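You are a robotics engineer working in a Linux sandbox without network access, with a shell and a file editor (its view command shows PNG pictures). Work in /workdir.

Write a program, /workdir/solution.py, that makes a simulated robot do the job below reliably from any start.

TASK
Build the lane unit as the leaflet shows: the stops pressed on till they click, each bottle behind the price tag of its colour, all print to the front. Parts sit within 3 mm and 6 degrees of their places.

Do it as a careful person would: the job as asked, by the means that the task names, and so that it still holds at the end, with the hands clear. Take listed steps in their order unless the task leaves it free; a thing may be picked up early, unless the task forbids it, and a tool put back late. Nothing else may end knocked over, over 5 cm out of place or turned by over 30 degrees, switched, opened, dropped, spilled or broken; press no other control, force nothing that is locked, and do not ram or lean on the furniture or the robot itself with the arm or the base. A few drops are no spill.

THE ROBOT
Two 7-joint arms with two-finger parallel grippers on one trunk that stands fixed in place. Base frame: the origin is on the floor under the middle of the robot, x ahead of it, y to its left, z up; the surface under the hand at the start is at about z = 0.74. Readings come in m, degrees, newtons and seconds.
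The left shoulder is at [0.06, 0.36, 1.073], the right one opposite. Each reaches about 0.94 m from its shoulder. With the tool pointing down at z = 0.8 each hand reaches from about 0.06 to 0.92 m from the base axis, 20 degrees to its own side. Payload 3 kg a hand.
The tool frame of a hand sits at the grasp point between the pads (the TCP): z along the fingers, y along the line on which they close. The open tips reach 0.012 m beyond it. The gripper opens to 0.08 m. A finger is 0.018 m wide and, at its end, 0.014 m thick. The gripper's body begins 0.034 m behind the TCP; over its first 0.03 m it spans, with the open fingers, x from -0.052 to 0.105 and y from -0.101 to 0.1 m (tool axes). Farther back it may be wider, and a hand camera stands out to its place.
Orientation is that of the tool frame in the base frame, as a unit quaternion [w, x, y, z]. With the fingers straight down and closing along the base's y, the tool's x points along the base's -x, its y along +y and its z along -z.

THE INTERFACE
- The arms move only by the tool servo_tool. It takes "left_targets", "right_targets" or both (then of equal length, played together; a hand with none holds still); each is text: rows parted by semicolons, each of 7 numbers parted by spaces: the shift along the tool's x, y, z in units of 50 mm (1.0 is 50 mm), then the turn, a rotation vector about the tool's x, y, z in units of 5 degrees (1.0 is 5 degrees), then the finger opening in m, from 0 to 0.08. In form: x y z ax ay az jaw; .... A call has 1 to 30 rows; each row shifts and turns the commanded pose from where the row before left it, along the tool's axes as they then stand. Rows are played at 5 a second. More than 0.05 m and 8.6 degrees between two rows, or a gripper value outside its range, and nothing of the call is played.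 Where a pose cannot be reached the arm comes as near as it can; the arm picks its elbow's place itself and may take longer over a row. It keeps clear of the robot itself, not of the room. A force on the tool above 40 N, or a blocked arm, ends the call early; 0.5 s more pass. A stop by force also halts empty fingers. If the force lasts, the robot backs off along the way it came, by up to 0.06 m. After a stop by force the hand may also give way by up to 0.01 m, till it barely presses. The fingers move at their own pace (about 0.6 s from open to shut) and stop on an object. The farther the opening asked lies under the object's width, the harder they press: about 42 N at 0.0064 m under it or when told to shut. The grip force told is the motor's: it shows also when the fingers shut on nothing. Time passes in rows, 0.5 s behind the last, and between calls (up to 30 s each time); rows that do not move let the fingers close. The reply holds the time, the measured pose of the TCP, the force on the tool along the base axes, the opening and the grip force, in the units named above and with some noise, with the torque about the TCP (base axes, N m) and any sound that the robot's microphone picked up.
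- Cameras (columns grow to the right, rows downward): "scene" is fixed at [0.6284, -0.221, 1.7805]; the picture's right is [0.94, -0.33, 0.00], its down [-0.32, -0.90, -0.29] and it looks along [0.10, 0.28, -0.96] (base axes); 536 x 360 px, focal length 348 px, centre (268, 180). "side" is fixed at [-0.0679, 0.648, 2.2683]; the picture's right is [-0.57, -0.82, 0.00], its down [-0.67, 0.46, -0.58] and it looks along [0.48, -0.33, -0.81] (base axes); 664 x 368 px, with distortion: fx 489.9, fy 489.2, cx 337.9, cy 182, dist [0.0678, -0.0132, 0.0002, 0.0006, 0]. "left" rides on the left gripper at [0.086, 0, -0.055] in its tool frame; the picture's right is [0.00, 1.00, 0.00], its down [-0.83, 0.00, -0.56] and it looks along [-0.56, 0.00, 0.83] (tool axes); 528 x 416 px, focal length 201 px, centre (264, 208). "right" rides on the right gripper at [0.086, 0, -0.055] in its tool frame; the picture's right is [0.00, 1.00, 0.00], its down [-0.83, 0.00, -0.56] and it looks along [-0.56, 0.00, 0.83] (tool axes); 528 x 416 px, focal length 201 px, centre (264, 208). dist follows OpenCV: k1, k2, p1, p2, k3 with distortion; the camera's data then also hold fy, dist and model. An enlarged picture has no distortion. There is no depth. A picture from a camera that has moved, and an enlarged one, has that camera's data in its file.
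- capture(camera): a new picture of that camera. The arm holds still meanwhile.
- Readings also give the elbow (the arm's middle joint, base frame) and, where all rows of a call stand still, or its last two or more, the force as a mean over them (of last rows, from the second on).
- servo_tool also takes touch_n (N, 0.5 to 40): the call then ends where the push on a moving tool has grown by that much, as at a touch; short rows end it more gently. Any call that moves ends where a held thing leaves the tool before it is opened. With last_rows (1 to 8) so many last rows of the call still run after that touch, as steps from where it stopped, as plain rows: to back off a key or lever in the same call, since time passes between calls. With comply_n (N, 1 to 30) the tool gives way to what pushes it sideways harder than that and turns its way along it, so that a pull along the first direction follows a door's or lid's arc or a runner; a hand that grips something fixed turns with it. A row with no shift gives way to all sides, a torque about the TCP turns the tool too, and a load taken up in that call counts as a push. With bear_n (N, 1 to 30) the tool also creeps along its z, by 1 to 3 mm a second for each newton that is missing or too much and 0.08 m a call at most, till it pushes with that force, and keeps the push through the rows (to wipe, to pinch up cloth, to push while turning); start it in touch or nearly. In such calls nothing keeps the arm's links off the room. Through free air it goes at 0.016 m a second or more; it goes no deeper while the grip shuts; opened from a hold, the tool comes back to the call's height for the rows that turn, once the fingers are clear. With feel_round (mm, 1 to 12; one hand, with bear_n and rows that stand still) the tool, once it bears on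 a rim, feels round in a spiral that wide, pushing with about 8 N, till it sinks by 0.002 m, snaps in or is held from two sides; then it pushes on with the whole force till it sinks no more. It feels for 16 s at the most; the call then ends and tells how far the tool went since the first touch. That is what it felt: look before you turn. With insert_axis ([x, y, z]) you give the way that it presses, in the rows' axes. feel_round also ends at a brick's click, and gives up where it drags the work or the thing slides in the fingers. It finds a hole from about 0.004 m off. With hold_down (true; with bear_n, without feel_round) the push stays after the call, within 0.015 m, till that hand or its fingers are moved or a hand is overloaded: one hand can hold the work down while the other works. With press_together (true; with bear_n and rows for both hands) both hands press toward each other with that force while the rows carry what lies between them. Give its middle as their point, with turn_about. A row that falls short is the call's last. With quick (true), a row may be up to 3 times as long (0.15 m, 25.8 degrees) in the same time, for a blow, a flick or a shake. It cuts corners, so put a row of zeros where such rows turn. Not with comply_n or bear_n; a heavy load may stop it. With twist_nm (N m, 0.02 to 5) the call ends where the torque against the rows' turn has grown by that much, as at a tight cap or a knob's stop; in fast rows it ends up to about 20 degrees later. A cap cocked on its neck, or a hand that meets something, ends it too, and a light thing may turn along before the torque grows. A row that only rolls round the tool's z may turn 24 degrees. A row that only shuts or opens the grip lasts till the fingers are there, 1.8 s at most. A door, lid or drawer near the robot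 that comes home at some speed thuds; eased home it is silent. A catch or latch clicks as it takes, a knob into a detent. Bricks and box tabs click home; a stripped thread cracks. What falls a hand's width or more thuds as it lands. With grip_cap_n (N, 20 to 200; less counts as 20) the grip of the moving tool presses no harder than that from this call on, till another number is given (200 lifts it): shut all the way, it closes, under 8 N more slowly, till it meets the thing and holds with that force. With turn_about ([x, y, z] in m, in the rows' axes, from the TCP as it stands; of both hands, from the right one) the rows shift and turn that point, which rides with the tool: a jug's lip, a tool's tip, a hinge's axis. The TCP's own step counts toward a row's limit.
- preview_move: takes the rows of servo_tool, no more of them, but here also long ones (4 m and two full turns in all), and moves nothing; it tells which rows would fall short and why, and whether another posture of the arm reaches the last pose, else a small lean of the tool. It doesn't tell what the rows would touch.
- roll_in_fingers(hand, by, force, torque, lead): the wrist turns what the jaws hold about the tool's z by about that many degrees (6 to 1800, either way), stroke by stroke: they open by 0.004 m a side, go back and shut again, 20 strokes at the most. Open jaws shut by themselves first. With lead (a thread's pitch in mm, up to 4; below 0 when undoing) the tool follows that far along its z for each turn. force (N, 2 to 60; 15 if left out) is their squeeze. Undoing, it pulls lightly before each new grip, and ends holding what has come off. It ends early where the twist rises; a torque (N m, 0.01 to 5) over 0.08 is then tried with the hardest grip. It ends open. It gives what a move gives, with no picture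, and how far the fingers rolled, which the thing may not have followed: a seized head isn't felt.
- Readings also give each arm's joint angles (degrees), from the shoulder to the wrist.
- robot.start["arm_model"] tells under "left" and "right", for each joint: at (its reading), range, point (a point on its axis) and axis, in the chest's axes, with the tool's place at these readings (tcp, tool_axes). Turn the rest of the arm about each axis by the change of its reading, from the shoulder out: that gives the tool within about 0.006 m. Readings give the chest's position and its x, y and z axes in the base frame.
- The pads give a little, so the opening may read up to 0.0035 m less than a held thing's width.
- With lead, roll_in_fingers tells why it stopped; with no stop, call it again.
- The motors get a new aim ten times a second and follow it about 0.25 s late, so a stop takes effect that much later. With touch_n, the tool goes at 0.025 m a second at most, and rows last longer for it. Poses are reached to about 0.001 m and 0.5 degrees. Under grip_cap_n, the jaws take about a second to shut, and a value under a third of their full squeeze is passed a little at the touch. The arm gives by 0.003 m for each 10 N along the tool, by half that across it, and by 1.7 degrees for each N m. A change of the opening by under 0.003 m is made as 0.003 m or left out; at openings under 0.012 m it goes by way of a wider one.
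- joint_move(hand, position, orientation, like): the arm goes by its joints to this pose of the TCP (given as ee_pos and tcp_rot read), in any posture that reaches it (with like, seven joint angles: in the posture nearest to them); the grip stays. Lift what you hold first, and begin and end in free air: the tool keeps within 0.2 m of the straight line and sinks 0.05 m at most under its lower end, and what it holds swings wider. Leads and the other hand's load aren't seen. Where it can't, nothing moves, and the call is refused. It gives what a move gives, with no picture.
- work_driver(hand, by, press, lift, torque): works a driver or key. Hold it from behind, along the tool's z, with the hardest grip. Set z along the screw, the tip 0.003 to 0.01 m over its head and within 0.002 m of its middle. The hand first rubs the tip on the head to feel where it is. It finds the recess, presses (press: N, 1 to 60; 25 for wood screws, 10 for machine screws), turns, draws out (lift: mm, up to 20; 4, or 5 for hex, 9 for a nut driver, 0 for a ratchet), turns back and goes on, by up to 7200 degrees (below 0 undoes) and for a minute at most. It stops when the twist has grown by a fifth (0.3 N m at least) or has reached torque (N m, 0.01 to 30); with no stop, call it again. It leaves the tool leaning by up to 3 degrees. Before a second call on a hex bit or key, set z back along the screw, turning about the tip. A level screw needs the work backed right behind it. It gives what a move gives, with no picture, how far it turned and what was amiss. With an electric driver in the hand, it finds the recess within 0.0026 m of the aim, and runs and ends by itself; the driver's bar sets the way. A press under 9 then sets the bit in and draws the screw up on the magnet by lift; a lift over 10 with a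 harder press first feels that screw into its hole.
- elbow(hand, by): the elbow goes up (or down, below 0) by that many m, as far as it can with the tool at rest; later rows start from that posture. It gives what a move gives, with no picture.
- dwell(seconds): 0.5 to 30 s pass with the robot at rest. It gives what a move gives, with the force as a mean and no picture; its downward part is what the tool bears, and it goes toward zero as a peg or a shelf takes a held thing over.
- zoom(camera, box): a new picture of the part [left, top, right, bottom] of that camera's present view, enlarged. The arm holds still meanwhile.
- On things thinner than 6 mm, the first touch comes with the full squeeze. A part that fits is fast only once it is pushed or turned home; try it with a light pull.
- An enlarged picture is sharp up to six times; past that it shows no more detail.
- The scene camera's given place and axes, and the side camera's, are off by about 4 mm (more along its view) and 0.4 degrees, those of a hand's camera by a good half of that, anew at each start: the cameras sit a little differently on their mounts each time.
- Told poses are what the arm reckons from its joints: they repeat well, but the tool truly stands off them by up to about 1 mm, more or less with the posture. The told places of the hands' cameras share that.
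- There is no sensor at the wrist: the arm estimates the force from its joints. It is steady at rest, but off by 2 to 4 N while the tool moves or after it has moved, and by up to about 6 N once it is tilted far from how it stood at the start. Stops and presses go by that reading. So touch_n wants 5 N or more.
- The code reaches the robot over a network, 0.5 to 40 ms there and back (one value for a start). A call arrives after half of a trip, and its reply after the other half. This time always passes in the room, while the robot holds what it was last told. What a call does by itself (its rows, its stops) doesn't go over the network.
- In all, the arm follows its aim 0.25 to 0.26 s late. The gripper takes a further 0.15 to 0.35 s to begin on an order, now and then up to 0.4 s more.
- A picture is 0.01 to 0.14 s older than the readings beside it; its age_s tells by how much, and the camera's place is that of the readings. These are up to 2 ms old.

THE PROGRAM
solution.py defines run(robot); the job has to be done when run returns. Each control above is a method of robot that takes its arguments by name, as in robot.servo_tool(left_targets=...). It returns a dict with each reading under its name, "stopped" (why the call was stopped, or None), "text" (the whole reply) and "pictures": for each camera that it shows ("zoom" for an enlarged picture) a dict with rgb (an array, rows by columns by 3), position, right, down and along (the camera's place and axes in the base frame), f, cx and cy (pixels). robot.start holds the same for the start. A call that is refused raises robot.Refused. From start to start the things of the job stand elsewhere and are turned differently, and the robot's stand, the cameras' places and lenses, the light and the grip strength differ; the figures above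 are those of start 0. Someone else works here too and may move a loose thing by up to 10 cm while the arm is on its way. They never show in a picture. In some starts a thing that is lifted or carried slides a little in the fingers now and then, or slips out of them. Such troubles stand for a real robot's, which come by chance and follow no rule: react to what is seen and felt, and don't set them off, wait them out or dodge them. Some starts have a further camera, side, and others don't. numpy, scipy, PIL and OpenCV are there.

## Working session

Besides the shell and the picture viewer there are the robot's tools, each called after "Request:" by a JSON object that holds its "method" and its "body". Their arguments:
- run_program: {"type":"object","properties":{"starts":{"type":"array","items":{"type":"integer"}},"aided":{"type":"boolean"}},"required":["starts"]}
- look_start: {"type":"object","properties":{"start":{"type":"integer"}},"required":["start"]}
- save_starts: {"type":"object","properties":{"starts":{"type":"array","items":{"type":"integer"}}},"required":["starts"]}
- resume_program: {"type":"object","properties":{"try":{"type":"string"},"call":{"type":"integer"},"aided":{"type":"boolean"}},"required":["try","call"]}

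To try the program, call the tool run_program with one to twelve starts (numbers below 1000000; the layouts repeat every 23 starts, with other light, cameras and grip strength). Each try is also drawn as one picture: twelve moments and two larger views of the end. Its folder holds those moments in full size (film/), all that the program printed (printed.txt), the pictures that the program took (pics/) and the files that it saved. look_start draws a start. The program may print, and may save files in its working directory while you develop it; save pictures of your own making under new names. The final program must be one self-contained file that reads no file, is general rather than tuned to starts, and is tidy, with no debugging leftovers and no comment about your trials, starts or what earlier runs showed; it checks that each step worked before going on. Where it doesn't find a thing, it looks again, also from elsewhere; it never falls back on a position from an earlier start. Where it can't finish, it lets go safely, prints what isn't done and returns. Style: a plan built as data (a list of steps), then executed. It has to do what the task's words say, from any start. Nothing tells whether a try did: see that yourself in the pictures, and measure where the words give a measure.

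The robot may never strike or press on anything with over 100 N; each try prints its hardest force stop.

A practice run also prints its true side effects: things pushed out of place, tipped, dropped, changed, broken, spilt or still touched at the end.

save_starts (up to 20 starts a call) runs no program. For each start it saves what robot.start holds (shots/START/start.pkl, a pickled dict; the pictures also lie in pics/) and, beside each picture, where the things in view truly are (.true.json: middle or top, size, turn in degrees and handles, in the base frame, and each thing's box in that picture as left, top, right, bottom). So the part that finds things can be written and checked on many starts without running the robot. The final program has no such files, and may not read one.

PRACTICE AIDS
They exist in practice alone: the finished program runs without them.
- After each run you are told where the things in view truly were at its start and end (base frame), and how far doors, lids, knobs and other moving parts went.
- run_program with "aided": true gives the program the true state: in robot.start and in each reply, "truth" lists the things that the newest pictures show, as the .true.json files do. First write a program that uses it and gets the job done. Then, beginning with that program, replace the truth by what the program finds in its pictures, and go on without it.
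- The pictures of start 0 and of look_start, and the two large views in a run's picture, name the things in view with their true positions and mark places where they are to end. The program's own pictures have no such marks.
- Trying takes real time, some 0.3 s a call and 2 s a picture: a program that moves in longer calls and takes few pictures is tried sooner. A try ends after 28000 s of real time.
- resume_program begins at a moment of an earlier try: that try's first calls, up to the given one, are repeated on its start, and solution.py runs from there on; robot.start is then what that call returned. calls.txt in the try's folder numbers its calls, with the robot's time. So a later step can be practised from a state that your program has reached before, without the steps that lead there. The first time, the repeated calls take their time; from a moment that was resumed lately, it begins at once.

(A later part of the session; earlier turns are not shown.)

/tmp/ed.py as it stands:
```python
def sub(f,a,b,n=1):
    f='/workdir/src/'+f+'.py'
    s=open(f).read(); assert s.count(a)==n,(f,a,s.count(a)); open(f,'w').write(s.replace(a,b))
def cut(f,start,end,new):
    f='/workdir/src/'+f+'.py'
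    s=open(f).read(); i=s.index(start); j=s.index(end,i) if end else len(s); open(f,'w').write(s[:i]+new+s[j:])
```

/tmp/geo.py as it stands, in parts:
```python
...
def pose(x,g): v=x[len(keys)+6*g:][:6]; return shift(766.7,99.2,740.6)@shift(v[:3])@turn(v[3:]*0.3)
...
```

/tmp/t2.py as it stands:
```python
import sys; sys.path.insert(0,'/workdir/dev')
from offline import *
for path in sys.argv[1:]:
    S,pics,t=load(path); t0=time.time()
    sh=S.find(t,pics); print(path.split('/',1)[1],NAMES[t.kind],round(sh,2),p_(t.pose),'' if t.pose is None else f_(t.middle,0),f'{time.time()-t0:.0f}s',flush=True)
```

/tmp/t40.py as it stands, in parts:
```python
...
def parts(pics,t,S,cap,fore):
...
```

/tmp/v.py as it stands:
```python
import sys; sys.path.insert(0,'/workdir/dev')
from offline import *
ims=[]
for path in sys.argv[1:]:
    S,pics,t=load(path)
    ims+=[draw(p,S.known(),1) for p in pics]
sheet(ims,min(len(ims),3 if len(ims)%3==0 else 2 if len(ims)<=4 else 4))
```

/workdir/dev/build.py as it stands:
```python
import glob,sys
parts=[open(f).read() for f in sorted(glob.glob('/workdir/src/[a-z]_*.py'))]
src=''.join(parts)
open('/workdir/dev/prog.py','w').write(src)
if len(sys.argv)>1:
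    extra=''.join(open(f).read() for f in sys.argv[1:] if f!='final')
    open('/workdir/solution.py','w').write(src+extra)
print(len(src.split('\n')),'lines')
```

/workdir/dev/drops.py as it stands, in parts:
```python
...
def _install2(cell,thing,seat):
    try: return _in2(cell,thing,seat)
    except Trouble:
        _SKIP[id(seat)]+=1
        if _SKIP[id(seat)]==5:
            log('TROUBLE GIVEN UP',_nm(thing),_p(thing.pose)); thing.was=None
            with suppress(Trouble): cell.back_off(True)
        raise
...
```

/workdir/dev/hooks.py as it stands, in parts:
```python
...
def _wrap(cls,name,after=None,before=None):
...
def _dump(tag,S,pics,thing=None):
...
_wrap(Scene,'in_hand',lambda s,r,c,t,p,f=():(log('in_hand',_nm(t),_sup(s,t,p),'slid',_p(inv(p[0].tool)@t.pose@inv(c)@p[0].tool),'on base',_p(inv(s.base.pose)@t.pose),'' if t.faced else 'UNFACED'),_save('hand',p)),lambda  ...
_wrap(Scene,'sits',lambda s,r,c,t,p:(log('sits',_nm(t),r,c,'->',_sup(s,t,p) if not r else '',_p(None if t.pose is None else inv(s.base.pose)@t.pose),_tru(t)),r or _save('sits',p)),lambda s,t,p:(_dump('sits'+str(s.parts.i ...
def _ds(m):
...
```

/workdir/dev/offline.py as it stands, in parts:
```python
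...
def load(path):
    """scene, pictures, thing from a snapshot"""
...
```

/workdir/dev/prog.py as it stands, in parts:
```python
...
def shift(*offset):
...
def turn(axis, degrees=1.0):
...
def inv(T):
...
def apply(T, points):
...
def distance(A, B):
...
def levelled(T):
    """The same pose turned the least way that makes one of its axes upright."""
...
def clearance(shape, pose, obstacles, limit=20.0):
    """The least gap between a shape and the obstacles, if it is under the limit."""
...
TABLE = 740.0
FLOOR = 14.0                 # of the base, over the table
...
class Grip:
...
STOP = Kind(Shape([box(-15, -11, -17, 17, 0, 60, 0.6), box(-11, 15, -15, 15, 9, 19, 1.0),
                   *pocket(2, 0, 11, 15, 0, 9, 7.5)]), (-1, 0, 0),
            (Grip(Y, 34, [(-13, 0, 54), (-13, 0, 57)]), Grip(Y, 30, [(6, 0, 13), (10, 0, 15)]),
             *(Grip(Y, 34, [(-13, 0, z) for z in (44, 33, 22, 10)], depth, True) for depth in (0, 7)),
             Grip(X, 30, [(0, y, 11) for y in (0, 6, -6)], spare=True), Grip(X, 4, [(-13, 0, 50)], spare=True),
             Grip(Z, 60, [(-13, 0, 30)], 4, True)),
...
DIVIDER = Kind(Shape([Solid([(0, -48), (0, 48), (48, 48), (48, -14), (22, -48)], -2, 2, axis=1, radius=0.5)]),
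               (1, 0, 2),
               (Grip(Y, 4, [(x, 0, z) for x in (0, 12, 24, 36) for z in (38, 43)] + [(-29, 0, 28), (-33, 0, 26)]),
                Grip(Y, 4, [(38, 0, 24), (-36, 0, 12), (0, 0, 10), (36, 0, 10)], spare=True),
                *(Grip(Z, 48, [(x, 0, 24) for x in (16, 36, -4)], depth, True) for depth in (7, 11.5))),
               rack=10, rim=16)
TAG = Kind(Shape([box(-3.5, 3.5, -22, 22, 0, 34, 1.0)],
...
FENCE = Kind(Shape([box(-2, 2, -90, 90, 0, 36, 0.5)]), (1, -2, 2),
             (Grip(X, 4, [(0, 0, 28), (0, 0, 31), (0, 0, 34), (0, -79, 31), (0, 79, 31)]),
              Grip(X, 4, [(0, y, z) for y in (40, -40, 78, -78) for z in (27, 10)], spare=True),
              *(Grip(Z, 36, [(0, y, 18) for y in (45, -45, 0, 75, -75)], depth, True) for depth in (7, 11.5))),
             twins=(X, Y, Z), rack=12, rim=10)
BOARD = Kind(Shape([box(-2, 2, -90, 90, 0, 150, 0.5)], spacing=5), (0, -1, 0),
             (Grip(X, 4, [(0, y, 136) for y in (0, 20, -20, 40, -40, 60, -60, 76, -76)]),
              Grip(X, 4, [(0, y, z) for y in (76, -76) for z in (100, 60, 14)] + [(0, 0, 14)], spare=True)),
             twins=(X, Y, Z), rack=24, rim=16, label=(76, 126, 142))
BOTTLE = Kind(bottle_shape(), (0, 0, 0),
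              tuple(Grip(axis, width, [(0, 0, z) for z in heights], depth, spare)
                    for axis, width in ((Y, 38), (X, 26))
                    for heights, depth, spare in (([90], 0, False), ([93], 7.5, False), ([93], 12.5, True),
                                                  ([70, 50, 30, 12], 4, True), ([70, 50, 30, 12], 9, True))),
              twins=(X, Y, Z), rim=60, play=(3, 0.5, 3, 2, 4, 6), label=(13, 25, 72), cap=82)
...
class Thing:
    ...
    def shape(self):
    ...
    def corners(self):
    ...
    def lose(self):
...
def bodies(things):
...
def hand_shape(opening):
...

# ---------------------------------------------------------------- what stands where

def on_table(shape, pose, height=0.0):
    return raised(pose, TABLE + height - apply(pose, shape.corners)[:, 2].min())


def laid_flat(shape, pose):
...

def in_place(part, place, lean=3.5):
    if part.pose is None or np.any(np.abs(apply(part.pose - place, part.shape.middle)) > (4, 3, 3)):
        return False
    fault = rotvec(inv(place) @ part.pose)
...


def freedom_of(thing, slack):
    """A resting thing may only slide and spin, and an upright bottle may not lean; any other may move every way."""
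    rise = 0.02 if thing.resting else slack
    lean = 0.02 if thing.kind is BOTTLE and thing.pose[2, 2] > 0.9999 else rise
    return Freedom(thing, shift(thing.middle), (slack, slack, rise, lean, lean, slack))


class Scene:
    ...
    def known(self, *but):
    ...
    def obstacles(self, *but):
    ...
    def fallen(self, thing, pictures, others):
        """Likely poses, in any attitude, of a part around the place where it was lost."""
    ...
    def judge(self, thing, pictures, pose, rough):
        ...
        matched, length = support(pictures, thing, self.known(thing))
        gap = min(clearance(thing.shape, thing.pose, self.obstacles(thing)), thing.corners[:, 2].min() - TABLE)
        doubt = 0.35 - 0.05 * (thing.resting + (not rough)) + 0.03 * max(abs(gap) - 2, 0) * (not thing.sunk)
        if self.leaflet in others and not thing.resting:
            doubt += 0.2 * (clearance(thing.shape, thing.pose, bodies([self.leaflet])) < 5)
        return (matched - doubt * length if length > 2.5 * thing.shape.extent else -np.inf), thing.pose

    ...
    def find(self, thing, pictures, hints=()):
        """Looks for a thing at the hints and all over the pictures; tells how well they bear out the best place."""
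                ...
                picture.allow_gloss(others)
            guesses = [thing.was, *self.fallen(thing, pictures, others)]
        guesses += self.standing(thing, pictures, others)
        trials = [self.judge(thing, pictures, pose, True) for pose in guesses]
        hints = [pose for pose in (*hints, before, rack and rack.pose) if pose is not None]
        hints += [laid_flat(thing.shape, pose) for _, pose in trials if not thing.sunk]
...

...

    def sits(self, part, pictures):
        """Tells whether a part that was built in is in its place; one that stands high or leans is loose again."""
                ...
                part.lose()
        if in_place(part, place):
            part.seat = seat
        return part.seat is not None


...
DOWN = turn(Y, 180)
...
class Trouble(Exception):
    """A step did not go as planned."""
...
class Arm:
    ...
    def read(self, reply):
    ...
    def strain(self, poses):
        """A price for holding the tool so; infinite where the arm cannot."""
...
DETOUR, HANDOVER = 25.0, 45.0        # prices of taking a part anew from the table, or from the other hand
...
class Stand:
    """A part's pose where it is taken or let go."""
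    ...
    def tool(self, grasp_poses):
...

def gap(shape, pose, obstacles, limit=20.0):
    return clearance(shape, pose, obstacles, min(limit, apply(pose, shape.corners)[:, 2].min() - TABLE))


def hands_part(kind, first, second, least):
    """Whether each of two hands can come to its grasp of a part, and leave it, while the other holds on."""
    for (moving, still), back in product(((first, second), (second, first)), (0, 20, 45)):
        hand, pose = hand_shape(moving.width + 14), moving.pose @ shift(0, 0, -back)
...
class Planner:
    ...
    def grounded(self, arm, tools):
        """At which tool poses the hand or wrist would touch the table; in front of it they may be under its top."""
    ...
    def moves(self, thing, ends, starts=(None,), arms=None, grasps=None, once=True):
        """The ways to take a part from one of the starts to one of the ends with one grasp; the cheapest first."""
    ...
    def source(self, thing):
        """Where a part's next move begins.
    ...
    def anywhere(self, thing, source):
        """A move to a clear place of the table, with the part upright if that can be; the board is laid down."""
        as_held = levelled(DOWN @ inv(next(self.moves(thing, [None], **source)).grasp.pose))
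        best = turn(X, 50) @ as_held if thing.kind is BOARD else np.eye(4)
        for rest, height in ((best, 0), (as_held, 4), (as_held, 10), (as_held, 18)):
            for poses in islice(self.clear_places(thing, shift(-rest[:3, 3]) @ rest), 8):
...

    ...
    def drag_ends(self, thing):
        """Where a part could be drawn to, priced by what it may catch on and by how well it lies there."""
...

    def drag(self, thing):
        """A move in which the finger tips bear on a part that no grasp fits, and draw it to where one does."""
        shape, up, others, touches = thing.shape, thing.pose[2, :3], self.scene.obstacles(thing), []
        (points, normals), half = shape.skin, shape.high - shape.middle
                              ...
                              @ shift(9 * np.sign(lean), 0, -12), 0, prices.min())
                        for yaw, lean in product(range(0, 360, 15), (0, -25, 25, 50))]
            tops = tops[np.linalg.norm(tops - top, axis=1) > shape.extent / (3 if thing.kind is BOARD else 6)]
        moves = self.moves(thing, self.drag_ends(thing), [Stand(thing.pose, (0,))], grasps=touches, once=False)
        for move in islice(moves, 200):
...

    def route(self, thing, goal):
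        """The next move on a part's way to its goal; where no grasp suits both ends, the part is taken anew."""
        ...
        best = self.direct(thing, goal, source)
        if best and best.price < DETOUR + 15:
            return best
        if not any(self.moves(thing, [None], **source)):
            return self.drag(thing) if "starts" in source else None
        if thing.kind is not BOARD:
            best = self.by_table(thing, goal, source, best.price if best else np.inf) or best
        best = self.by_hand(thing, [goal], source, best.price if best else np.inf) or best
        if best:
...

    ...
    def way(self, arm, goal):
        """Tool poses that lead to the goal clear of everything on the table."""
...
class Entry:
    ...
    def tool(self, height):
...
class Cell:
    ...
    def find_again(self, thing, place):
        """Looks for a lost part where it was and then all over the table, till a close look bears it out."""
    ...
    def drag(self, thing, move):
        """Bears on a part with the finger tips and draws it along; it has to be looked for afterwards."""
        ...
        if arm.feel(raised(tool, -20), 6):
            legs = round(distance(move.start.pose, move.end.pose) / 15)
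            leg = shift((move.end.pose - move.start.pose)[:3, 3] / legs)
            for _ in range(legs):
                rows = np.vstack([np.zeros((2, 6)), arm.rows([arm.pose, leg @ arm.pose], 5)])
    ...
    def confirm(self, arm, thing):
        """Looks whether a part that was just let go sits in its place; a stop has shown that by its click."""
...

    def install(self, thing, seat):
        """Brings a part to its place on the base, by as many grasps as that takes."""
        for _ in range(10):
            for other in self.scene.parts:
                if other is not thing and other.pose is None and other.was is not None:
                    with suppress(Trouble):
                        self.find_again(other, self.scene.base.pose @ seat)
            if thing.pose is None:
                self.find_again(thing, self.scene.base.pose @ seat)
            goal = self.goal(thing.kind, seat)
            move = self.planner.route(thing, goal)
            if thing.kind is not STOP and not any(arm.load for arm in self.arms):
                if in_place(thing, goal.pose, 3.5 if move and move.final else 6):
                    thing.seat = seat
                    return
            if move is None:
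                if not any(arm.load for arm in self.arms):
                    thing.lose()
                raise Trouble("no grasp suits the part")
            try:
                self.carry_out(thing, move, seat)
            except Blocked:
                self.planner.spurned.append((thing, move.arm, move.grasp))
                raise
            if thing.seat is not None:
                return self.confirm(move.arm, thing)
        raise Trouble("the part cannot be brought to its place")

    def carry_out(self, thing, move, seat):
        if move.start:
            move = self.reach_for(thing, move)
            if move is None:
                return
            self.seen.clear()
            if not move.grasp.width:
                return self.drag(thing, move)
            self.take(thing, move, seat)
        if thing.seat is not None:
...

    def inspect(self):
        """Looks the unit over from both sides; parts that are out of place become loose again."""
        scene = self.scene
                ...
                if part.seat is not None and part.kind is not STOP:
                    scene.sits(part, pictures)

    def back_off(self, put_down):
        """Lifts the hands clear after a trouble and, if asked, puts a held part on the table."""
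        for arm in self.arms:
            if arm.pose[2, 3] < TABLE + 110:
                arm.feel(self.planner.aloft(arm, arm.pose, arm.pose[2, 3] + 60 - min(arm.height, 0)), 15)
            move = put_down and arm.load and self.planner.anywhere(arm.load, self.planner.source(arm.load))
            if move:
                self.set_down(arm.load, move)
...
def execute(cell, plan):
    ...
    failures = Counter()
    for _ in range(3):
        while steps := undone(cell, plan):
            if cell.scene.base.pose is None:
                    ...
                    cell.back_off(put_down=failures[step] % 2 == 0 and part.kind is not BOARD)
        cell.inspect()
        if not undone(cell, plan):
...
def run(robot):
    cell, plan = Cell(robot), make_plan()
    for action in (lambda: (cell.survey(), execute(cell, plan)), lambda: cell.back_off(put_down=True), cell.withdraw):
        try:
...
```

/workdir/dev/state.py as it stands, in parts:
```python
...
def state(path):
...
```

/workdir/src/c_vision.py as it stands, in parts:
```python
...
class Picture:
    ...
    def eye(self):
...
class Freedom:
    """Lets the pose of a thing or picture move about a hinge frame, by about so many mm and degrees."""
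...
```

View /tmp/m.png

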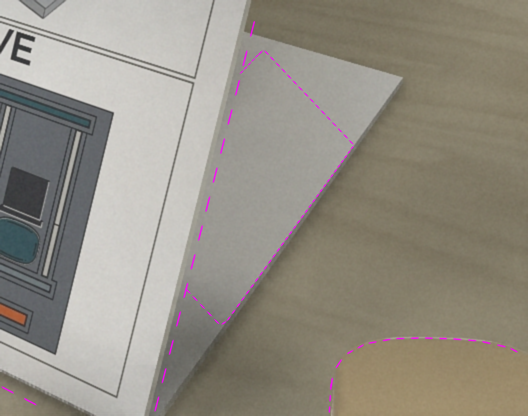

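```bash
cd /workdir; python3 /tmp/v.py runs/029_start3/s351_find.pkl runs/029_start3/s368_find.pkl
```

```text
(no output)
```

View /tmp/m.png

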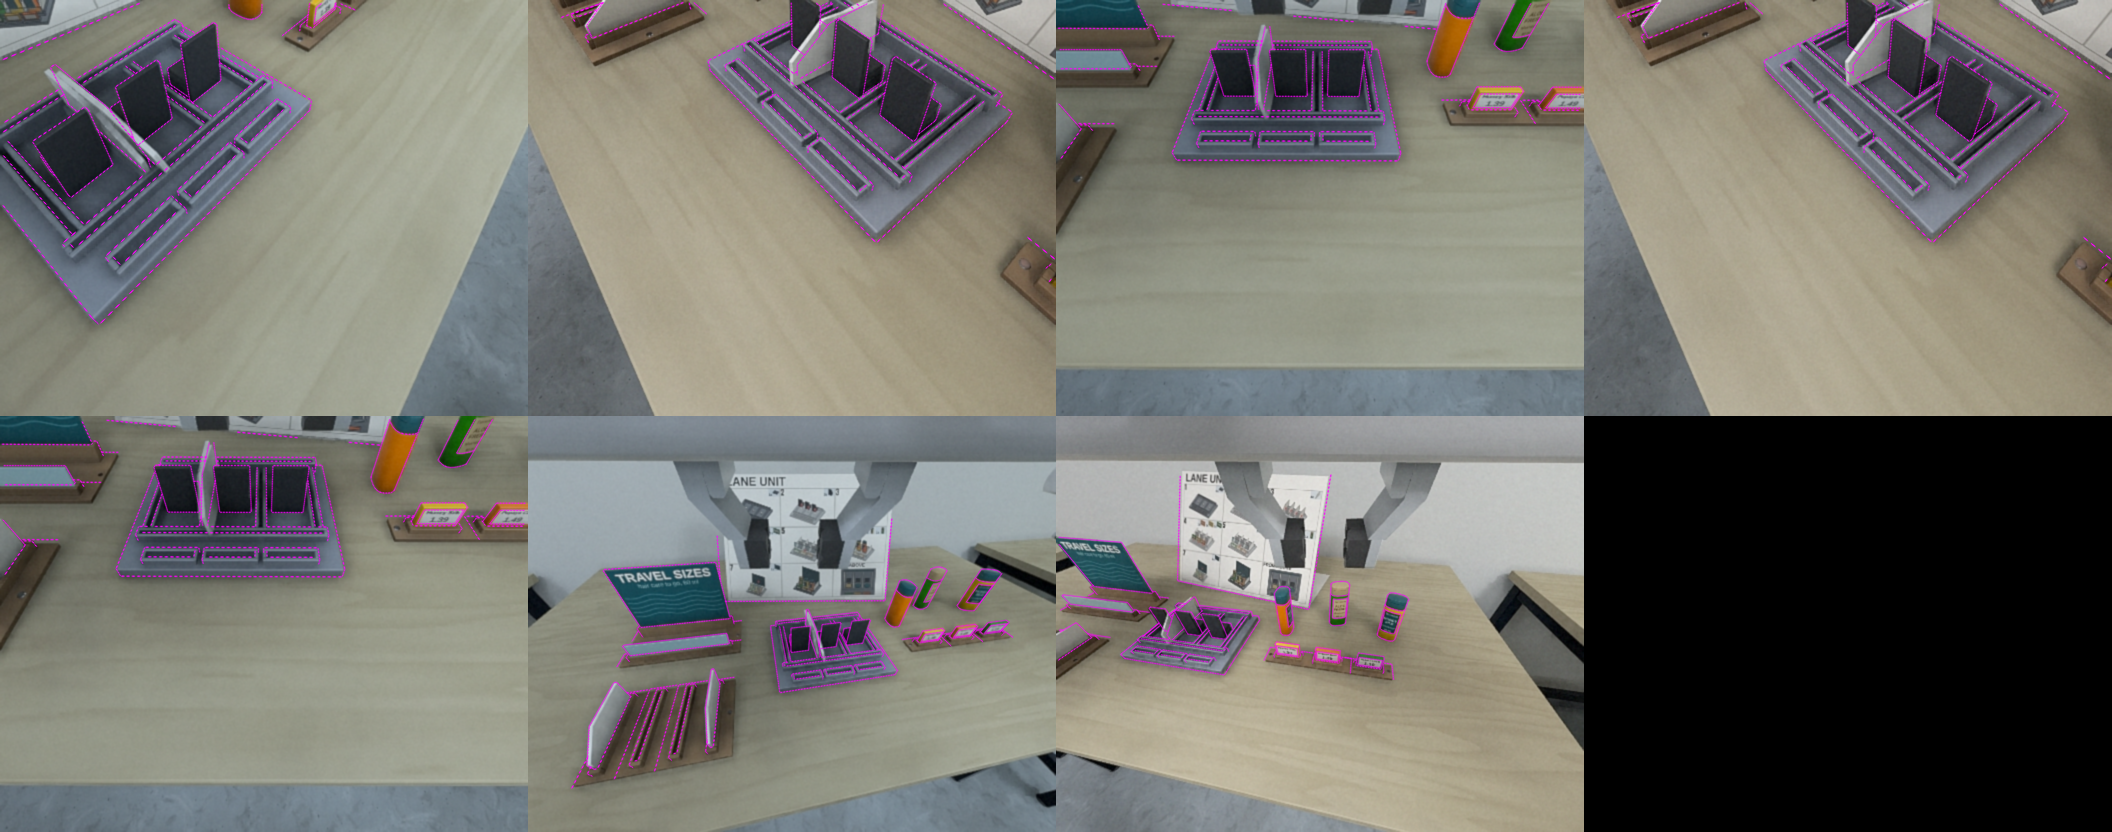

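```bash
cd /workdir; cat > /tmp/e2.py <<'E'
exec(open('/tmp/ed.py').read())
sub('d_scene','''        if self.leaflet in others and not thing.resting:
            doubt += 0.2 * (clearance(thing.shape, thing.pose, bodies([self.leaflet])) < 5)
''','''        if self.leaflet in others:
            behind, aside, _ = apply(inv(self.leaflet.pose), thing.middle)
            doubt += behind > 50 and abs(aside) < 260
''')
sub('d_scene','''        gap = min(clearance(thing.shape, thing.pose, self.obstacles(thing)), thing.corners[:, 2].min() - TABLE)
        doubt = 0.35 - 0.05 * (thing.resting + (not rough)) + 0.03 * max(abs(gap) - 2, 0) * (not thing.sunk)
''','''        afloat = gap(thing.shape, thing.pose, self.obstacles(thing, self.leaflet))
        doubt = 0.35 - 0.05 * (thing.resting + (not rough)) + 0.03 * max(abs(afloat) - 2, 0) * (not thing.sunk)
''')
sub('f_plan','''def gap(shape, pose, obstacles, limit=20.0):
    return clearance(shape, pose, obstacles, min(limit, apply(pose, shape.corners)[:, 2].min() - TABLE))


''','')
sub('d_scene','''def on_table(shape, pose, height=0.0):
''','''def gap(shape, pose, obstacles, limit=20.0):
    """The least gap between a shape and the obstacles or the table."""
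    return clearance(shape, pose, obstacles, min(limit, apply(pose, shape.corners)[:, 2].min() - TABLE))


def on_table(shape, pose, height=0.0):
''')
sub('d_scene','''    """A resting thing may only slide and spin, and an upright bottle may not lean; any other may move every way."""
    rise = 0.02 if thing.resting else slack
    lean = 0.02 if thing.kind is BOTTLE and thing.pose[2, 2] > 0.9999 else rise
    return Freedom(thing, shift(thing.middle), (slack, slack, rise, lean, lean, slack))
''','''    """A resting thing or an upright bottle may only slide and spin; any other may move every way."""
    rise = 0.02 if thing.resting or thing.kind is BOTTLE and thing.pose[2, 2] > 0.9999 else slack
    return Freedom(thing, shift(thing.middle), (slack, slack, rise, rise, rise, slack))
''')
sub('d_scene','''            guesses = [thing.was, *self.fallen(thing, pictures, others)]
''','''            guesses = [thing.was, *self.fallen(thing, pictures, others)]
            guesses += [other.pose @ shift(0, side, 8) for other, side in product(others, (-4.5, 4.5))
                        if other.kind is thing.kind is DIVIDER and other.seat is not None]
''')
E
python3 /tmp/e2.py; python3 dev/build.py; (OMP_NUM_THREADS=1 python3 /tmp/t2.py runs/029_start3/s{314,323,351,362,368,371,377,577}_find.pkl &  OMP_NUM_THREADS=1 python3 /tmp/t2.py runs/029_start5/s{124,138,147,168,179,235,241,415}_find.pkl; wait)
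```

```text
2065 lines
029_start3/s314_find.pkl divider 0.84 (764.9 118.1 761.5)(-12.9 6.0 -0.4) (767 123 785) 3s
029_start5/s124_find.pkl stop 0.65 (661.0 64.5 761.0)(-138.5 41.3 76.4) (640 79 745) 4s
029_start3/s323_find.pkl divider 0.86 (765.5 117.7 759.3)(-12.4 6.4 -0.7) (768 123 783) 2s
029_start3/s351_find.pkl divider 0.83 (764.8 118.5 760.5)(-12.8 6.8 -0.4) (768 124 784) 3s
029_start3/s362_find.pkl divider 0.44 (735.3 -225.9 781.3)(-112.7 114.4 -30.8) (746 -227 760) 2s
029_start5/s138_find.pkl stop 0.66 (659.4 62.0 762.3)(-138.5 42.3 74.9) (639 76 746) 7s
029_start3/s368_find.pkl divider 0.8 (764.3 118.0 761.3)(-12.9 6.3 -0.2) (767 123 785) 3s
029_start5/s147_find.pkl stop 0.31 (933.5 -5.7 800.0)(-42.5 174.9 0.0) (934 -6 770) 1s
029_start3/s371_find.pkl divider 0.0 None  1s
029_start5/s168_find.pkl stop 0.0 None  1s
029_start5/s179_find.pkl stop 0.0 None  1s
029_start3/s377_find.pkl divider 0.0 None  2s
029_start3/s577_find.pkl divider 0.0 None  2s
029_start5/s235_find.pkl stop 0.0 None  3s
029_start5/s241_find.pkl stop 0.0 None  1s
029_start5/s415_find.pkl stop 0.0 None  1s
```

```bash
cd /workdir; cat > /tmp/e3.py <<'E'
exec(open('/tmp/ed.py').read())
sub('f_plan','''    def drag(self, thing):
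        """A move in which the finger tips bear on a part that no grasp fits, and draw it to where one does."""
''','''    def drag(self, thing, ends):
        """A move in which the finger tips bear on a part that no grasp fits, and draw it to one of the ends."""
''')
sub('f_plan','''self.moves(thing, self.drag_ends(thing), [Stand''','''self.moves(thing, ends, [Stand''')
sub('f_plan','''        if best and best.price < DETOUR + 15:
            return best
        if not any(self.moves(thing, [None], **source)):
            return self.drag(thing) if "starts" in source else None
''','''        if best and best.price < DETOUR + 15:
            return best
        if "starts" in source and thing.kind.rack and in_place(thing, goal.pose, 7):
            return best or self.drag(thing, [Stand(goal.pose, (0,))])
        if not any(self.moves(thing, [None], **source)):
            return self.drag(thing, self.drag_ends(thing)) if "starts" in source else None
''')
sub('f_plan','''        as_held = levelled(DOWN @ inv(next(self.moves(thing, [None], **source)).grasp.pose))
        best = turn(X, 50) @ as_held if thing.kind is BOARD else np.eye(4)
''','''        first = next(self.moves(thing, [None], **source), None)
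        if first is None:
            return None
        as_held = levelled(DOWN @ inv(first.grasp.pose))
        best = turn(X, 50) @ as_held if thing.kind is BOARD else np.eye(4)
''')
sub('g_cell','''            legs = round(distance(move.start.pose, move.end.pose) / 15)
            leg = shift((move.end.pose - move.start.pose)[:3, 3] / legs)
''','''            way = (move.end.tool(move.grasp.pose) - tool)[:3, 3] * [1, 1, 0]
            legs = max(1, round(np.linalg.norm(way) / 15))
            leg = shift(way / legs)
''')
cut('g_cell','''    def install(self, thing, seat):''','''    def carry_out(''','''    def install(self, thing, seat):
        """Brings a part to its place on the base, by as many grasps as that takes."""
        for _ in range(10):
            for other in self.scene.parts:
                if other is not thing and other.pose is None and other.was is not None:
                    with suppress(Trouble):
                        self.find_again(other, self.scene.base.pose @ seat)
            if thing.pose is None:
                self.find_again(thing, self.scene.base.pose @ seat)
            goal, held = self.goal(thing.kind, seat), any(arm.load is thing for arm in self.arms)
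            move = self.planner.route(thing, goal)
            if thing.kind is not STOP and not held and in_place(thing, goal.pose, UPRIGHT if move else LEAN):
                thing.seat = seat
                return
            if move is None:
                if not held:
                    self.make_room(thing)
                    thing.lose()
                raise Trouble("no grasp suits the part")
            try:
                self.carry_out(thing, move, seat)
            except Blocked:
                self.planner.spurned.append((thing, move.arm, move.grasp))
                raise
            if thing.seat is not None:
                return self.confirm(move.arm, thing)
        raise Trouble("the part cannot be brought to its place")

    def make_room(self, thing):
        """Sets aside a loose neighbour that may keep the fingers from a part."""
        for other in self.scene.known(thing):
            if other.loose and clearance(other.shape, other.pose, bodies([thing]), 40) < 40:
                move = self.planner.anywhere(other, self.planner.source(other))
                if move:
                    return self.carry_out(other, move, None)

''')
sub('g_cell','''    def inspect(self):
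''','''    def inspect(self, lean):
''')
sub('g_cell','''                    scene.sits(part, pictures)

''','''                    scene.sits(part, pictures, lean)

''')
sub('d_scene','''def in_place(part, place, lean=3.5):''','''def in_place(part, place, lean):''')
sub('d_scene','''    def sits(self, part, pictures):''','''    def sits(self, part, pictures, lean=UPRIGHT):''')
sub('d_scene','''        if in_place(part, place):
''','''        if in_place(part, place, lean):
''')
sub('d_scene','''# ---------------------------------------------------------------- what stands where

''','''# ---------------------------------------------------------------- what stands where

UPRIGHT, LEAN = 3.5, 6.0     # the lean from which a part is set upright if that can be, and the most that is allowed


''')
sub('h_steps','''    for _ in range(3):
        while steps''','''    for lean in (UPRIGHT, UPRIGHT, LEAN):
        while steps''')
sub('h_steps','''cell.inspect()''','''cell.inspect(lean)''')
sub('h_steps','''                with suppress(Trouble):
                    cell.back_off(put_down=failures[step] % 2 == 0 and part.kind is not BOARD)
''','''                with suppress(Trouble):
                    cell.back_off(keep=part if failures[step] % 2 or part.kind is BOARD else None)
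                if any(arm.load not in (None, part) for arm in cell.arms):
                    return
''')
sub('h_steps','''lambda: cell.back_off(put_down=True), cell.withdraw''','''cell.back_off, cell.withdraw''')
sub('g_cell','''    def back_off(self, put_down):
        """Lifts the hands clear after a trouble and, if asked, puts a held part on the table."""
''','''    def back_off(self, keep=None):
        """Lifts the hands clear after a trouble and puts a held part on the table, unless it is to be kept."""
''')
sub('g_cell','''            move = put_down and arm.load and self.planner.anywhere(arm.load, self.planner.source(arm.load))
''','''            move = arm.load not in (None, keep) and self.planner.anywhere(arm.load, self.planner.source(arm.load))
''')
sub('../dev/drops','cell.back_off(True)','cell.back_off()')
sub('../dev/hooks',"_wrap(Scene,'sits',lambda s,r,c,t,p:","_wrap(Scene,'sits',lambda s,r,c,t,p,l=0:")
sub('../dev/hooks',"lambda s,t,p:(_dump('sits'","lambda s,t,p,l=0:(_dump('sits'")
E
python3 /tmp/e3.py; python3 dev/build.py; cat dev/state.py; cat dev/resume.py; ls runs/029_start3/state3* runs/029_start5/state0* runs/029_start15/state11* runs/029_start6/state9*
```

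```text
2084 lines
import sys; sys.path.insert(0,'/workdir/dev')
from plan_test import *
Arm.can_follow=lambda s,p:True
def state(path):
    d=pickle.load(open(path,'rb')); S0,arms=scene_of(0)
    S=Scene(); al=[S.base,S.leaflet]+S.parts; S.top=np.array([d['top'].min(0),d['top'].max(0)],float)
    S.racks={al[k]:Thing(al[k].kind.holder,'table',T) for k,T in d['racks'].items()}
    for t,v in zip(al,d['things']): t.pose,t.seat,t.sunk,t.faced,t.was=v
    for a,v in zip(arms,d['arms']):
        a.__dict__.update(v); a.load=a.load and al[a.load]; a.pose=a.aside
        if a.load: a.pose=a.load.pose@inv(a.grip)
    return S,Planner(S,arms),arms
import sys,base64,subprocess
d=open(sys.argv[1],'rb').read()
open('/tmp/_res.py','w').write(f"import base64\n_STATE=_pk.loads(base64.b64decode({base64.b64encode(d)!r}))\n")
subprocess.run(['python3','/workdir/dev/build.py','/workdir/dev/hooks.py','/tmp/_res.py',*sys.argv[2:]])
runs/029_start15/state1155.pkl
runs/029_start3/state301.pkl
runs/029_start3/state335.pkl
runs/029_start3/state371.pkl
runs/029_start5/state014.pkl
runs/029_start5/state028.pkl
runs/029_start5/state052.pkl
runs/029_start5/state074.pkl
runs/029_start6/state932.pkl
runs/029_start6/state965.pkl
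runs/029_start6/state973.pkl
```

```bash
cd /workdir; cat > /tmp/t3.py <<'E'
import sys; sys.path.insert(0,'/workdir/dev')
from state import *
import offline
def ds(m):
    if m is None: return 'NONE'
    g=m.grasp.pose; T=m.start.tool(g)
    return f"{m.arm.name} {m.price:.0f} {g[:3,3].round()} w{m.grasp.width} tool {T[:3,3].round()} z{T[:3,2].round(2)} -> {m.end.tool(g)[:3,3].round()} final={m.final} pass={m.passed is not None}"
def goal(S,kind,seat): return Stand(S.base.pose@seat,(8,5))
# double plate
S,P,arms=state('runs/029_start3/state301.pkl')
S2,pics,t2=offline.load('runs/029_start3/s314_find.pkl'); S2.find(t2,pics)
t=S.parts[S2.parts.index(t2)]; t.pose=t2.pose; t.sunk=0
t0=time.time(); print('double',ds(P.route(t,goal(S,DIVIDER,shift(13.2,-28,FLOOR)))),time.time()-t0)
# stop at bottle
S,P,arms=state('runs/029_start5/state028.pkl')
S2,pics,t2=offline.load('runs/029_start5/s052_find.pkl'); S2.find(t2,pics)
t=S.parts[S2.parts.index(t2)]; t.pose=t2.pose; t.sunk=0
print('stop',ds(P.route(t,goal(S,STOP,shift(8.6,56,FLOOR)))))
for o in S.known(t):
    if o.loose and clearance(o.shape,o.pose,bodies([t]),40)<40:
        m=P.anywhere(o,P.source(o)); print(o.colour,ds(m)); o.pose=m.end.pose; break
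print('stop',ds(P.route(t,goal(S,STOP,shift(8.6,56,FLOOR)))))
for path in ('runs/029_start15/state1155.pkl','runs/029_start6/state965.pkl'):
    S,P,arms=state(path); t=S.parts[1]; S.known()
    for lean in (-5.7,5.7):
        t.pose=S.base.pose@shift(-41,0,FLOOR)@turn(Y,lean); t.seat=None
        t0=time.time(); print('fence',lean,ds(P.route(t,goal(S,FENCE,shift(-41,0,FLOOR)))),time.time()-t0)
    t.seat=shift(-41,0,FLOOR)
for t in S.parts[-4:]:
    seat=t.seat
    for lean in (-5.7,5.7):
        t.pose=S.base.pose@seat@turn(X,lean); t.seat=None
        print('divider',seat[1,3],lean,ds(P.route(t,goal(S,DIVIDER,seat))))
    t.seat=seat
E
OMP_NUM_THREADS=1 python3 /tmp/t3.py
```

```text
double left 59 [15. -2. 60.] w0 tool [786. 129. 818.] z[ 0. -0. -1.] -> [799. 203. 818.] final=False pass=False 1.1643800735473633
stop NONE
orange right 1 [ 0.  0. 90.] w38 tool [ 822. -147.  830.] z[ 0.22  0.14 -0.97] -> [ 620. -280.  830.] final=False pass=False
stop right 103 [ 0.  6. 11.] w30 tool [ 802. -117.  763.] z[ 0.03 -0.26 -0.97] -> [641.  52. 952.] final=False pass=True
fence -5.7 NONE 1.8745102882385254
fence 5.7 NONE 1.6686296463012695
fence -5.7 NONE 1.5734155178070068
fence 5.7 NONE 1.6492266654968262
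divider -28.0 -5.7 NONE
divider -28.0 5.7 NONE
divider -84.0 -5.7 right 1 [15. -4. 62.] w0 tool [ 793. -134.  816.] z[ 0.2   0.74 -0.64] -> [ 793. -140.  816.] final=False pass=False
divider -84.0 5.7 right -1 [15. -1. 63.] w0 tool [ 793. -144.  816.] z[ 0.2   0.74 -0.64] -> [ 793. -137.  816.] final=False pass=False
divider 84.0 -5.7 left -0 [15.  2. 63.] w0 tool [793.  41. 816.] z[ 0.2  -0.74 -0.64] -> [793.  34. 817.] final=False pass=False
divider 84.0 5.7 left 1 [15.  5. 62.] w0 tool [793.  31. 816.] z[ 0.2  -0.74 -0.64] -> [793.  37. 816.] final=False pass=False
divider 28.0 -5.7 NONE
divider 28.0 5.7 NONE
```

```bash
cd /workdir; cat > /tmp/e4.py <<'E'
exec(open('/tmp/ed.py').read())
sub('f_plan','''(0, -25, 25, 50))]''','''(0, -25, 25, 50, 75))]''')
sub('b_parts','''                Grip(Y, 4, [(38, 0, 24), (-36, 0, 12), (0, 0, 10), (36, 0, 10)], spare=True),
''','''                Grip(Y, 4, [(38, 0, 24), (-36, 0, 12), (0, 0, 10), (36, 0, 10)], spare=True),
                Grip(Y, 4, [(-31, 0, 35), (-4, 0, 48), (38, 0, 48), (48, 0, 38)], 6, True),
''')
E
python3 /tmp/e4.py; python3 dev/build.py; OMP_NUM_THREADS=1 python3 /tmp/t3.py
```

```text
2085 lines
double left 49 [-33.   0.  41.] w4 tool [737. 128. 804.] z[ 0.16 -0.22 -0.96] -> [595. 141. 781.] final=False pass=False 2.105405330657959
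stop NONE
orange right 1 [ 0.  0. 90.] w38 tool [ 822. -147.  830.] z[ 0.22  0.14 -0.97] -> [ 620. -280.  830.] final=False pass=False
stop right 103 [ 0.  6. 11.] w30 tool [ 802. -117.  763.] z[ 0.03 -0.26 -0.97] -> [641.  52. 952.] final=False pass=True
fence -5.7 NONE 2.354290723800659
fence 5.7 NONE 2.101196527481079
fence -5.7 NONE 2.143068313598633
fence 5.7 NONE 2.113248586654663
divider -28.0 -5.7 NONE
divider -28.0 5.7 NONE
divider -84.0 -5.7 right 1 [15. -4. 62.] w0 tool [ 793. -134.  816.] z[ 0.2   0.74 -0.64] -> [ 793. -140.  816.] final=False pass=False
divider -84.0 5.7 right -1 [15. -1. 63.] w0 tool [ 793. -144.  816.] z[ 0.2   0.74 -0.64] -> [ 793. -137.  816.] final=False pass=False
divider 84.0 -5.7 left -0 [15.  2. 63.] w0 tool [793.  41. 816.] z[ 0.2  -0.74 -0.64] -> [793.  34. 817.] final=False pass=False
divider 84.0 5.7 left 1 [15.  5. 62.] w0 tool [793.  31. 816.] z[ 0.2  -0.74 -0.64] -> [793.  37. 816.] final=False pass=False
divider 28.0 -5.7 NONE
divider 28.0 5.7 NONE
```

```bash
cd /workdir; cat > /tmp/t4.py <<'E'
import sys; sys.path.insert(0,'/workdir/dev')
from state import *
S,P,arms=state('runs/029_start15/state1155.pkl'); t=S.parts[1]; S.known()
place=S.base.pose@shift(-41,0,FLOOR)
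t.pose=place@turn(Y,-5.7); t.seat=None
others=S.known(t)
top=apply(place,[0,24,36])
for yaw in (0,180):
  for lean in (25,50,75):
    T=shift(top)@turn(Z,yaw)@turn(Y,lean)@DOWN@shift(9*np.sign(lean),0,-12)
    print(yaw,lean,T[:3,2].round(2),T[:3,0].round(2),[round(float(a.strain(T)),1) for a in arms],[bool(P.grounded(a,T[None])[0]) for a in arms],[ (NAMES[o.kind] if o.kind in NAMES else 'rack',round(float(c),1)) for o in others if (c:=clearance(hand_shape(12),T,bodies([o]),6))<6], apply(T,hand_shape(12).corners)[:,2].min().round())
E
OMP_NUM_THREADS=1 python3 /tmp/t4.py
```

```text
0 25 [-0.42  0.   -0.91] [-0.91  0.    0.42] [inf, inf] [False, False] [('bottle', -12.5), ('bottle', -12.5), ('bottle', -12.5)] 789.0
0 50 [-0.77  0.   -0.64] [-0.64  0.    0.77] [inf, inf] [False, False] [('board', -35.9), ('bottle', -11.0), ('bottle', -11.9), ('bottle', -12.0), ('stop', 1.0), ('stop', 1.0), ('stop', 1.0), ('divider', -6.4)] 789.0
0 75 [-0.97  0.   -0.26] [-0.26  0.    0.97] [inf, inf] [False, False] [('base', -1.3), ('leaflet', -1.7), ('board', -13.5), ('bottle', 4.3), ('bottle', -12.5), ('bottle', -11.8), ('stop', -5.2), ('stop', -8.3), ('stop', 2.6), ('divider', 5.1), ('divider', -8.0), ('divider', -8.1), ('divider', -7.9)] 761.0
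180 25 [ 0.42 -0.   -0.91] [ 0.91 -0.    0.42] [4.5, 4.4] [False, False] [('bottle', 1.9), ('bottle', -9.1), ('bottle', -6.1)] 789.0
180 50 [ 0.77 -0.   -0.64] [ 0.64 -0.    0.77] [8.4, 6.5] [False, False] [('bottle', -4.4), ('bottle', -1.8)] 789.0
180 75 [ 0.97 -0.   -0.26] [ 0.26 -0.    0.97] [21.3, 18.9] [False, False] [('bottle', 2.3), ('bottle', 3.7), ('tag', 5.2), ('tag', 5.2)] 761.0
```

```bash
cd /workdir; cat > /tmp/e5.py <<'E'
exec(open('/tmp/ed.py').read())
sub('f_plan','''(0, -25, 25, 50, 75))]''','''(0, -25, 25, 50, 80))]''')
sub('f_plan','''            return best or self.drag(thing, [Stand(goal.pose, (0,))])
''','''            sway = apply(goal.pose - thing.pose, thing.shape.high * Z)
            return best or self.drag(thing, [Stand(shift(0.9 * sway) @ thing.pose, (0,))])
''')
sub('g_cell','''            way = (move.end.tool(move.grasp.pose) - tool)[:3, 3] * [1, 1, 0]
            legs = max(1, round(np.linalg.norm(way) / 15))
            leg = shift(way / legs)
''','''            legs = max(1, round(distance(move.start.pose, move.end.pose) / 15))
            leg = shift((move.end.pose - move.start.pose)[:3, 3] / legs)
''')
E
python3 /tmp/e5.py; python3 dev/build.py; OMP_NUM_THREADS=1 python3 /tmp/t3.py | tail -12; python3 dev/resume.py runs/029_start15/state1155.pkl; grep -n "" runs/029_start15/calls.txt | sed -n 1150,1158p
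```

```text
2085 lines
fence -5.7 right 31 [-8. 69. 48.] w0 tool [711.  69. 800.] z[ 0.85 -0.49 -0.17] -> [715.  69. 800.] final=False pass=False 2.061084270477295
fence 5.7 NONE 1.8479855060577393
fence -5.7 right 32 [-8. 69. 48.] w0 tool [711.  18. 801.] z[ 0.85 -0.49 -0.17] -> [714.  18. 801.] final=False pass=False 1.847059726715088
fence 5.7 NONE 1.8280820846557617
divider -28.0 -5.7 NONE
divider -28.0 5.7 NONE
divider -84.0 -5.7 right 0 [15. -4. 62.] w0 tool [ 793. -134.  816.] z[ 0.2   0.74 -0.64] -> [ 793. -138.  816.] final=False pass=False
divider -84.0 5.7 right 0 [16. -1. 63.] w0 tool [ 794. -144.  816.] z[ 0.    0.77 -0.64] -> [ 794. -139.  816.] final=False pass=False
divider 84.0 -5.7 left 1 [15.  2. 63.] w0 tool [793.  41. 816.] z[ 0.2  -0.74 -0.64] -> [793.  36. 816.] final=False pass=False
divider 84.0 5.7 left 1 [15.  5. 62.] w0 tool [793.  31. 816.] z[ 0.2  -0.74 -0.64] -> [793.  35. 816.] final=False pass=False
divider 28.0 -5.7 NONE
divider 28.0 5.7 NONE
2085 lines
1150:1150 1635.0 s zoom
1151:1151 1635.2 s preview_move
1152:1152 1638.5 s servo_tool
1153:1153 1638.5 s preview_move
1154:1154 1640.8 s servo_tool
1155:1155 1640.8 s zoom
1156:1156 1650.7 s preview_move
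1157:1157 1654.0 s servo_tool
1158:1158 1654.1 s preview_move
```

Request:
{"method": "resume_program", "body": {"try": "029_start15", "call": 1155}}

```text
start 15: the program ran to its end; ended at 1831 s after 111 calls; force stops 0; side effects: none; picture: runs/030_start15/film.png
truly, at the start (base frame, m): lane divider middle [0.665, 0.337, 0.77], turned -90.0 degrees; lane divider middle [0.665, 0.292, 0.77], turned -90.0 degrees; lane divider middle [0.665, 0.247, 0.77], turned -90.0 degrees; lane divider middle [0.665, 0.202, 0.77], turned -90.0 degrees; front fence middle [0.802, 0.28, 0.764], turned -90.0 degrees; back board middle [0.868, 0.28, 0.821], turned -90.0 degrees; price tag middle [0.745, -0.36, 0.763], turned -90.0 degrees; small shampoo bottle middle [0.931, -0.266, 0.791], turned -69.0 degrees; price tag middle [0.745, -0.21, 0.763], turned -90.0 degrees; small conditioner bottle middle [0.955, -0.354, 0.791], turned -52.0 degrees; price tag middle [0.745, -0.285, 0.763], turned -90.0 degrees; small conditioner bottle middle [0.814, -0.226, 0.791], turned -85.0 degrees; lane stop middle [0.616, -0.161, 0.77], turned -94.0 degrees; lane stop middle [0.679, -0.225, 0.77], turned -63.0 degrees; lane stop middle [0.598, -0.241, 0.755], turned -148.0 degrees; lane unit base middle [0.765, 0.0, 0.755], turned -90.0 degrees
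truly, at the end (base frame, m): lane divider middle [0.778, 0.027, 0.778], turned -90.0 degrees; lane divider middle [0.778, -0.028, 0.778], turned -90.0 degrees; lane divider middle [0.779, 0.084, 0.778], turned -90.0 degrees; lane divider middle [0.778, -0.084, 0.778], turned -90.0 degrees; front fence middle [0.724, -0.001, 0.772], turned -90.0 degrees; back board middle [0.832, 0.0, 0.829], turned -90.0 degrees; price tag middle [0.698, 0.056, 0.771], turned -90.0 degrees; small shampoo bottle middle [0.744, 0.057, 0.805], turned -90.0 degrees; price tag middle [0.698, 0.0, 0.771], turned -90.0 degrees; small conditioner bottle middle [0.743, 0.0, 0.805], turned -90.0 degrees; price tag middle [0.698, -0.057, 0.771], turned -90.0 degrees; small conditioner bottle middle [0.744, -0.056, 0.805], turned -90.0 degrees; lane stop middle [0.774, -0.056, 0.784], turned -90.0 degrees; lane stop middle [0.774, 0.056, 0.784], turned -90.0 degrees; lane stop middle [0.774, 0.0, 0.784], turned -90.0 degrees
The lane unit is built.
```

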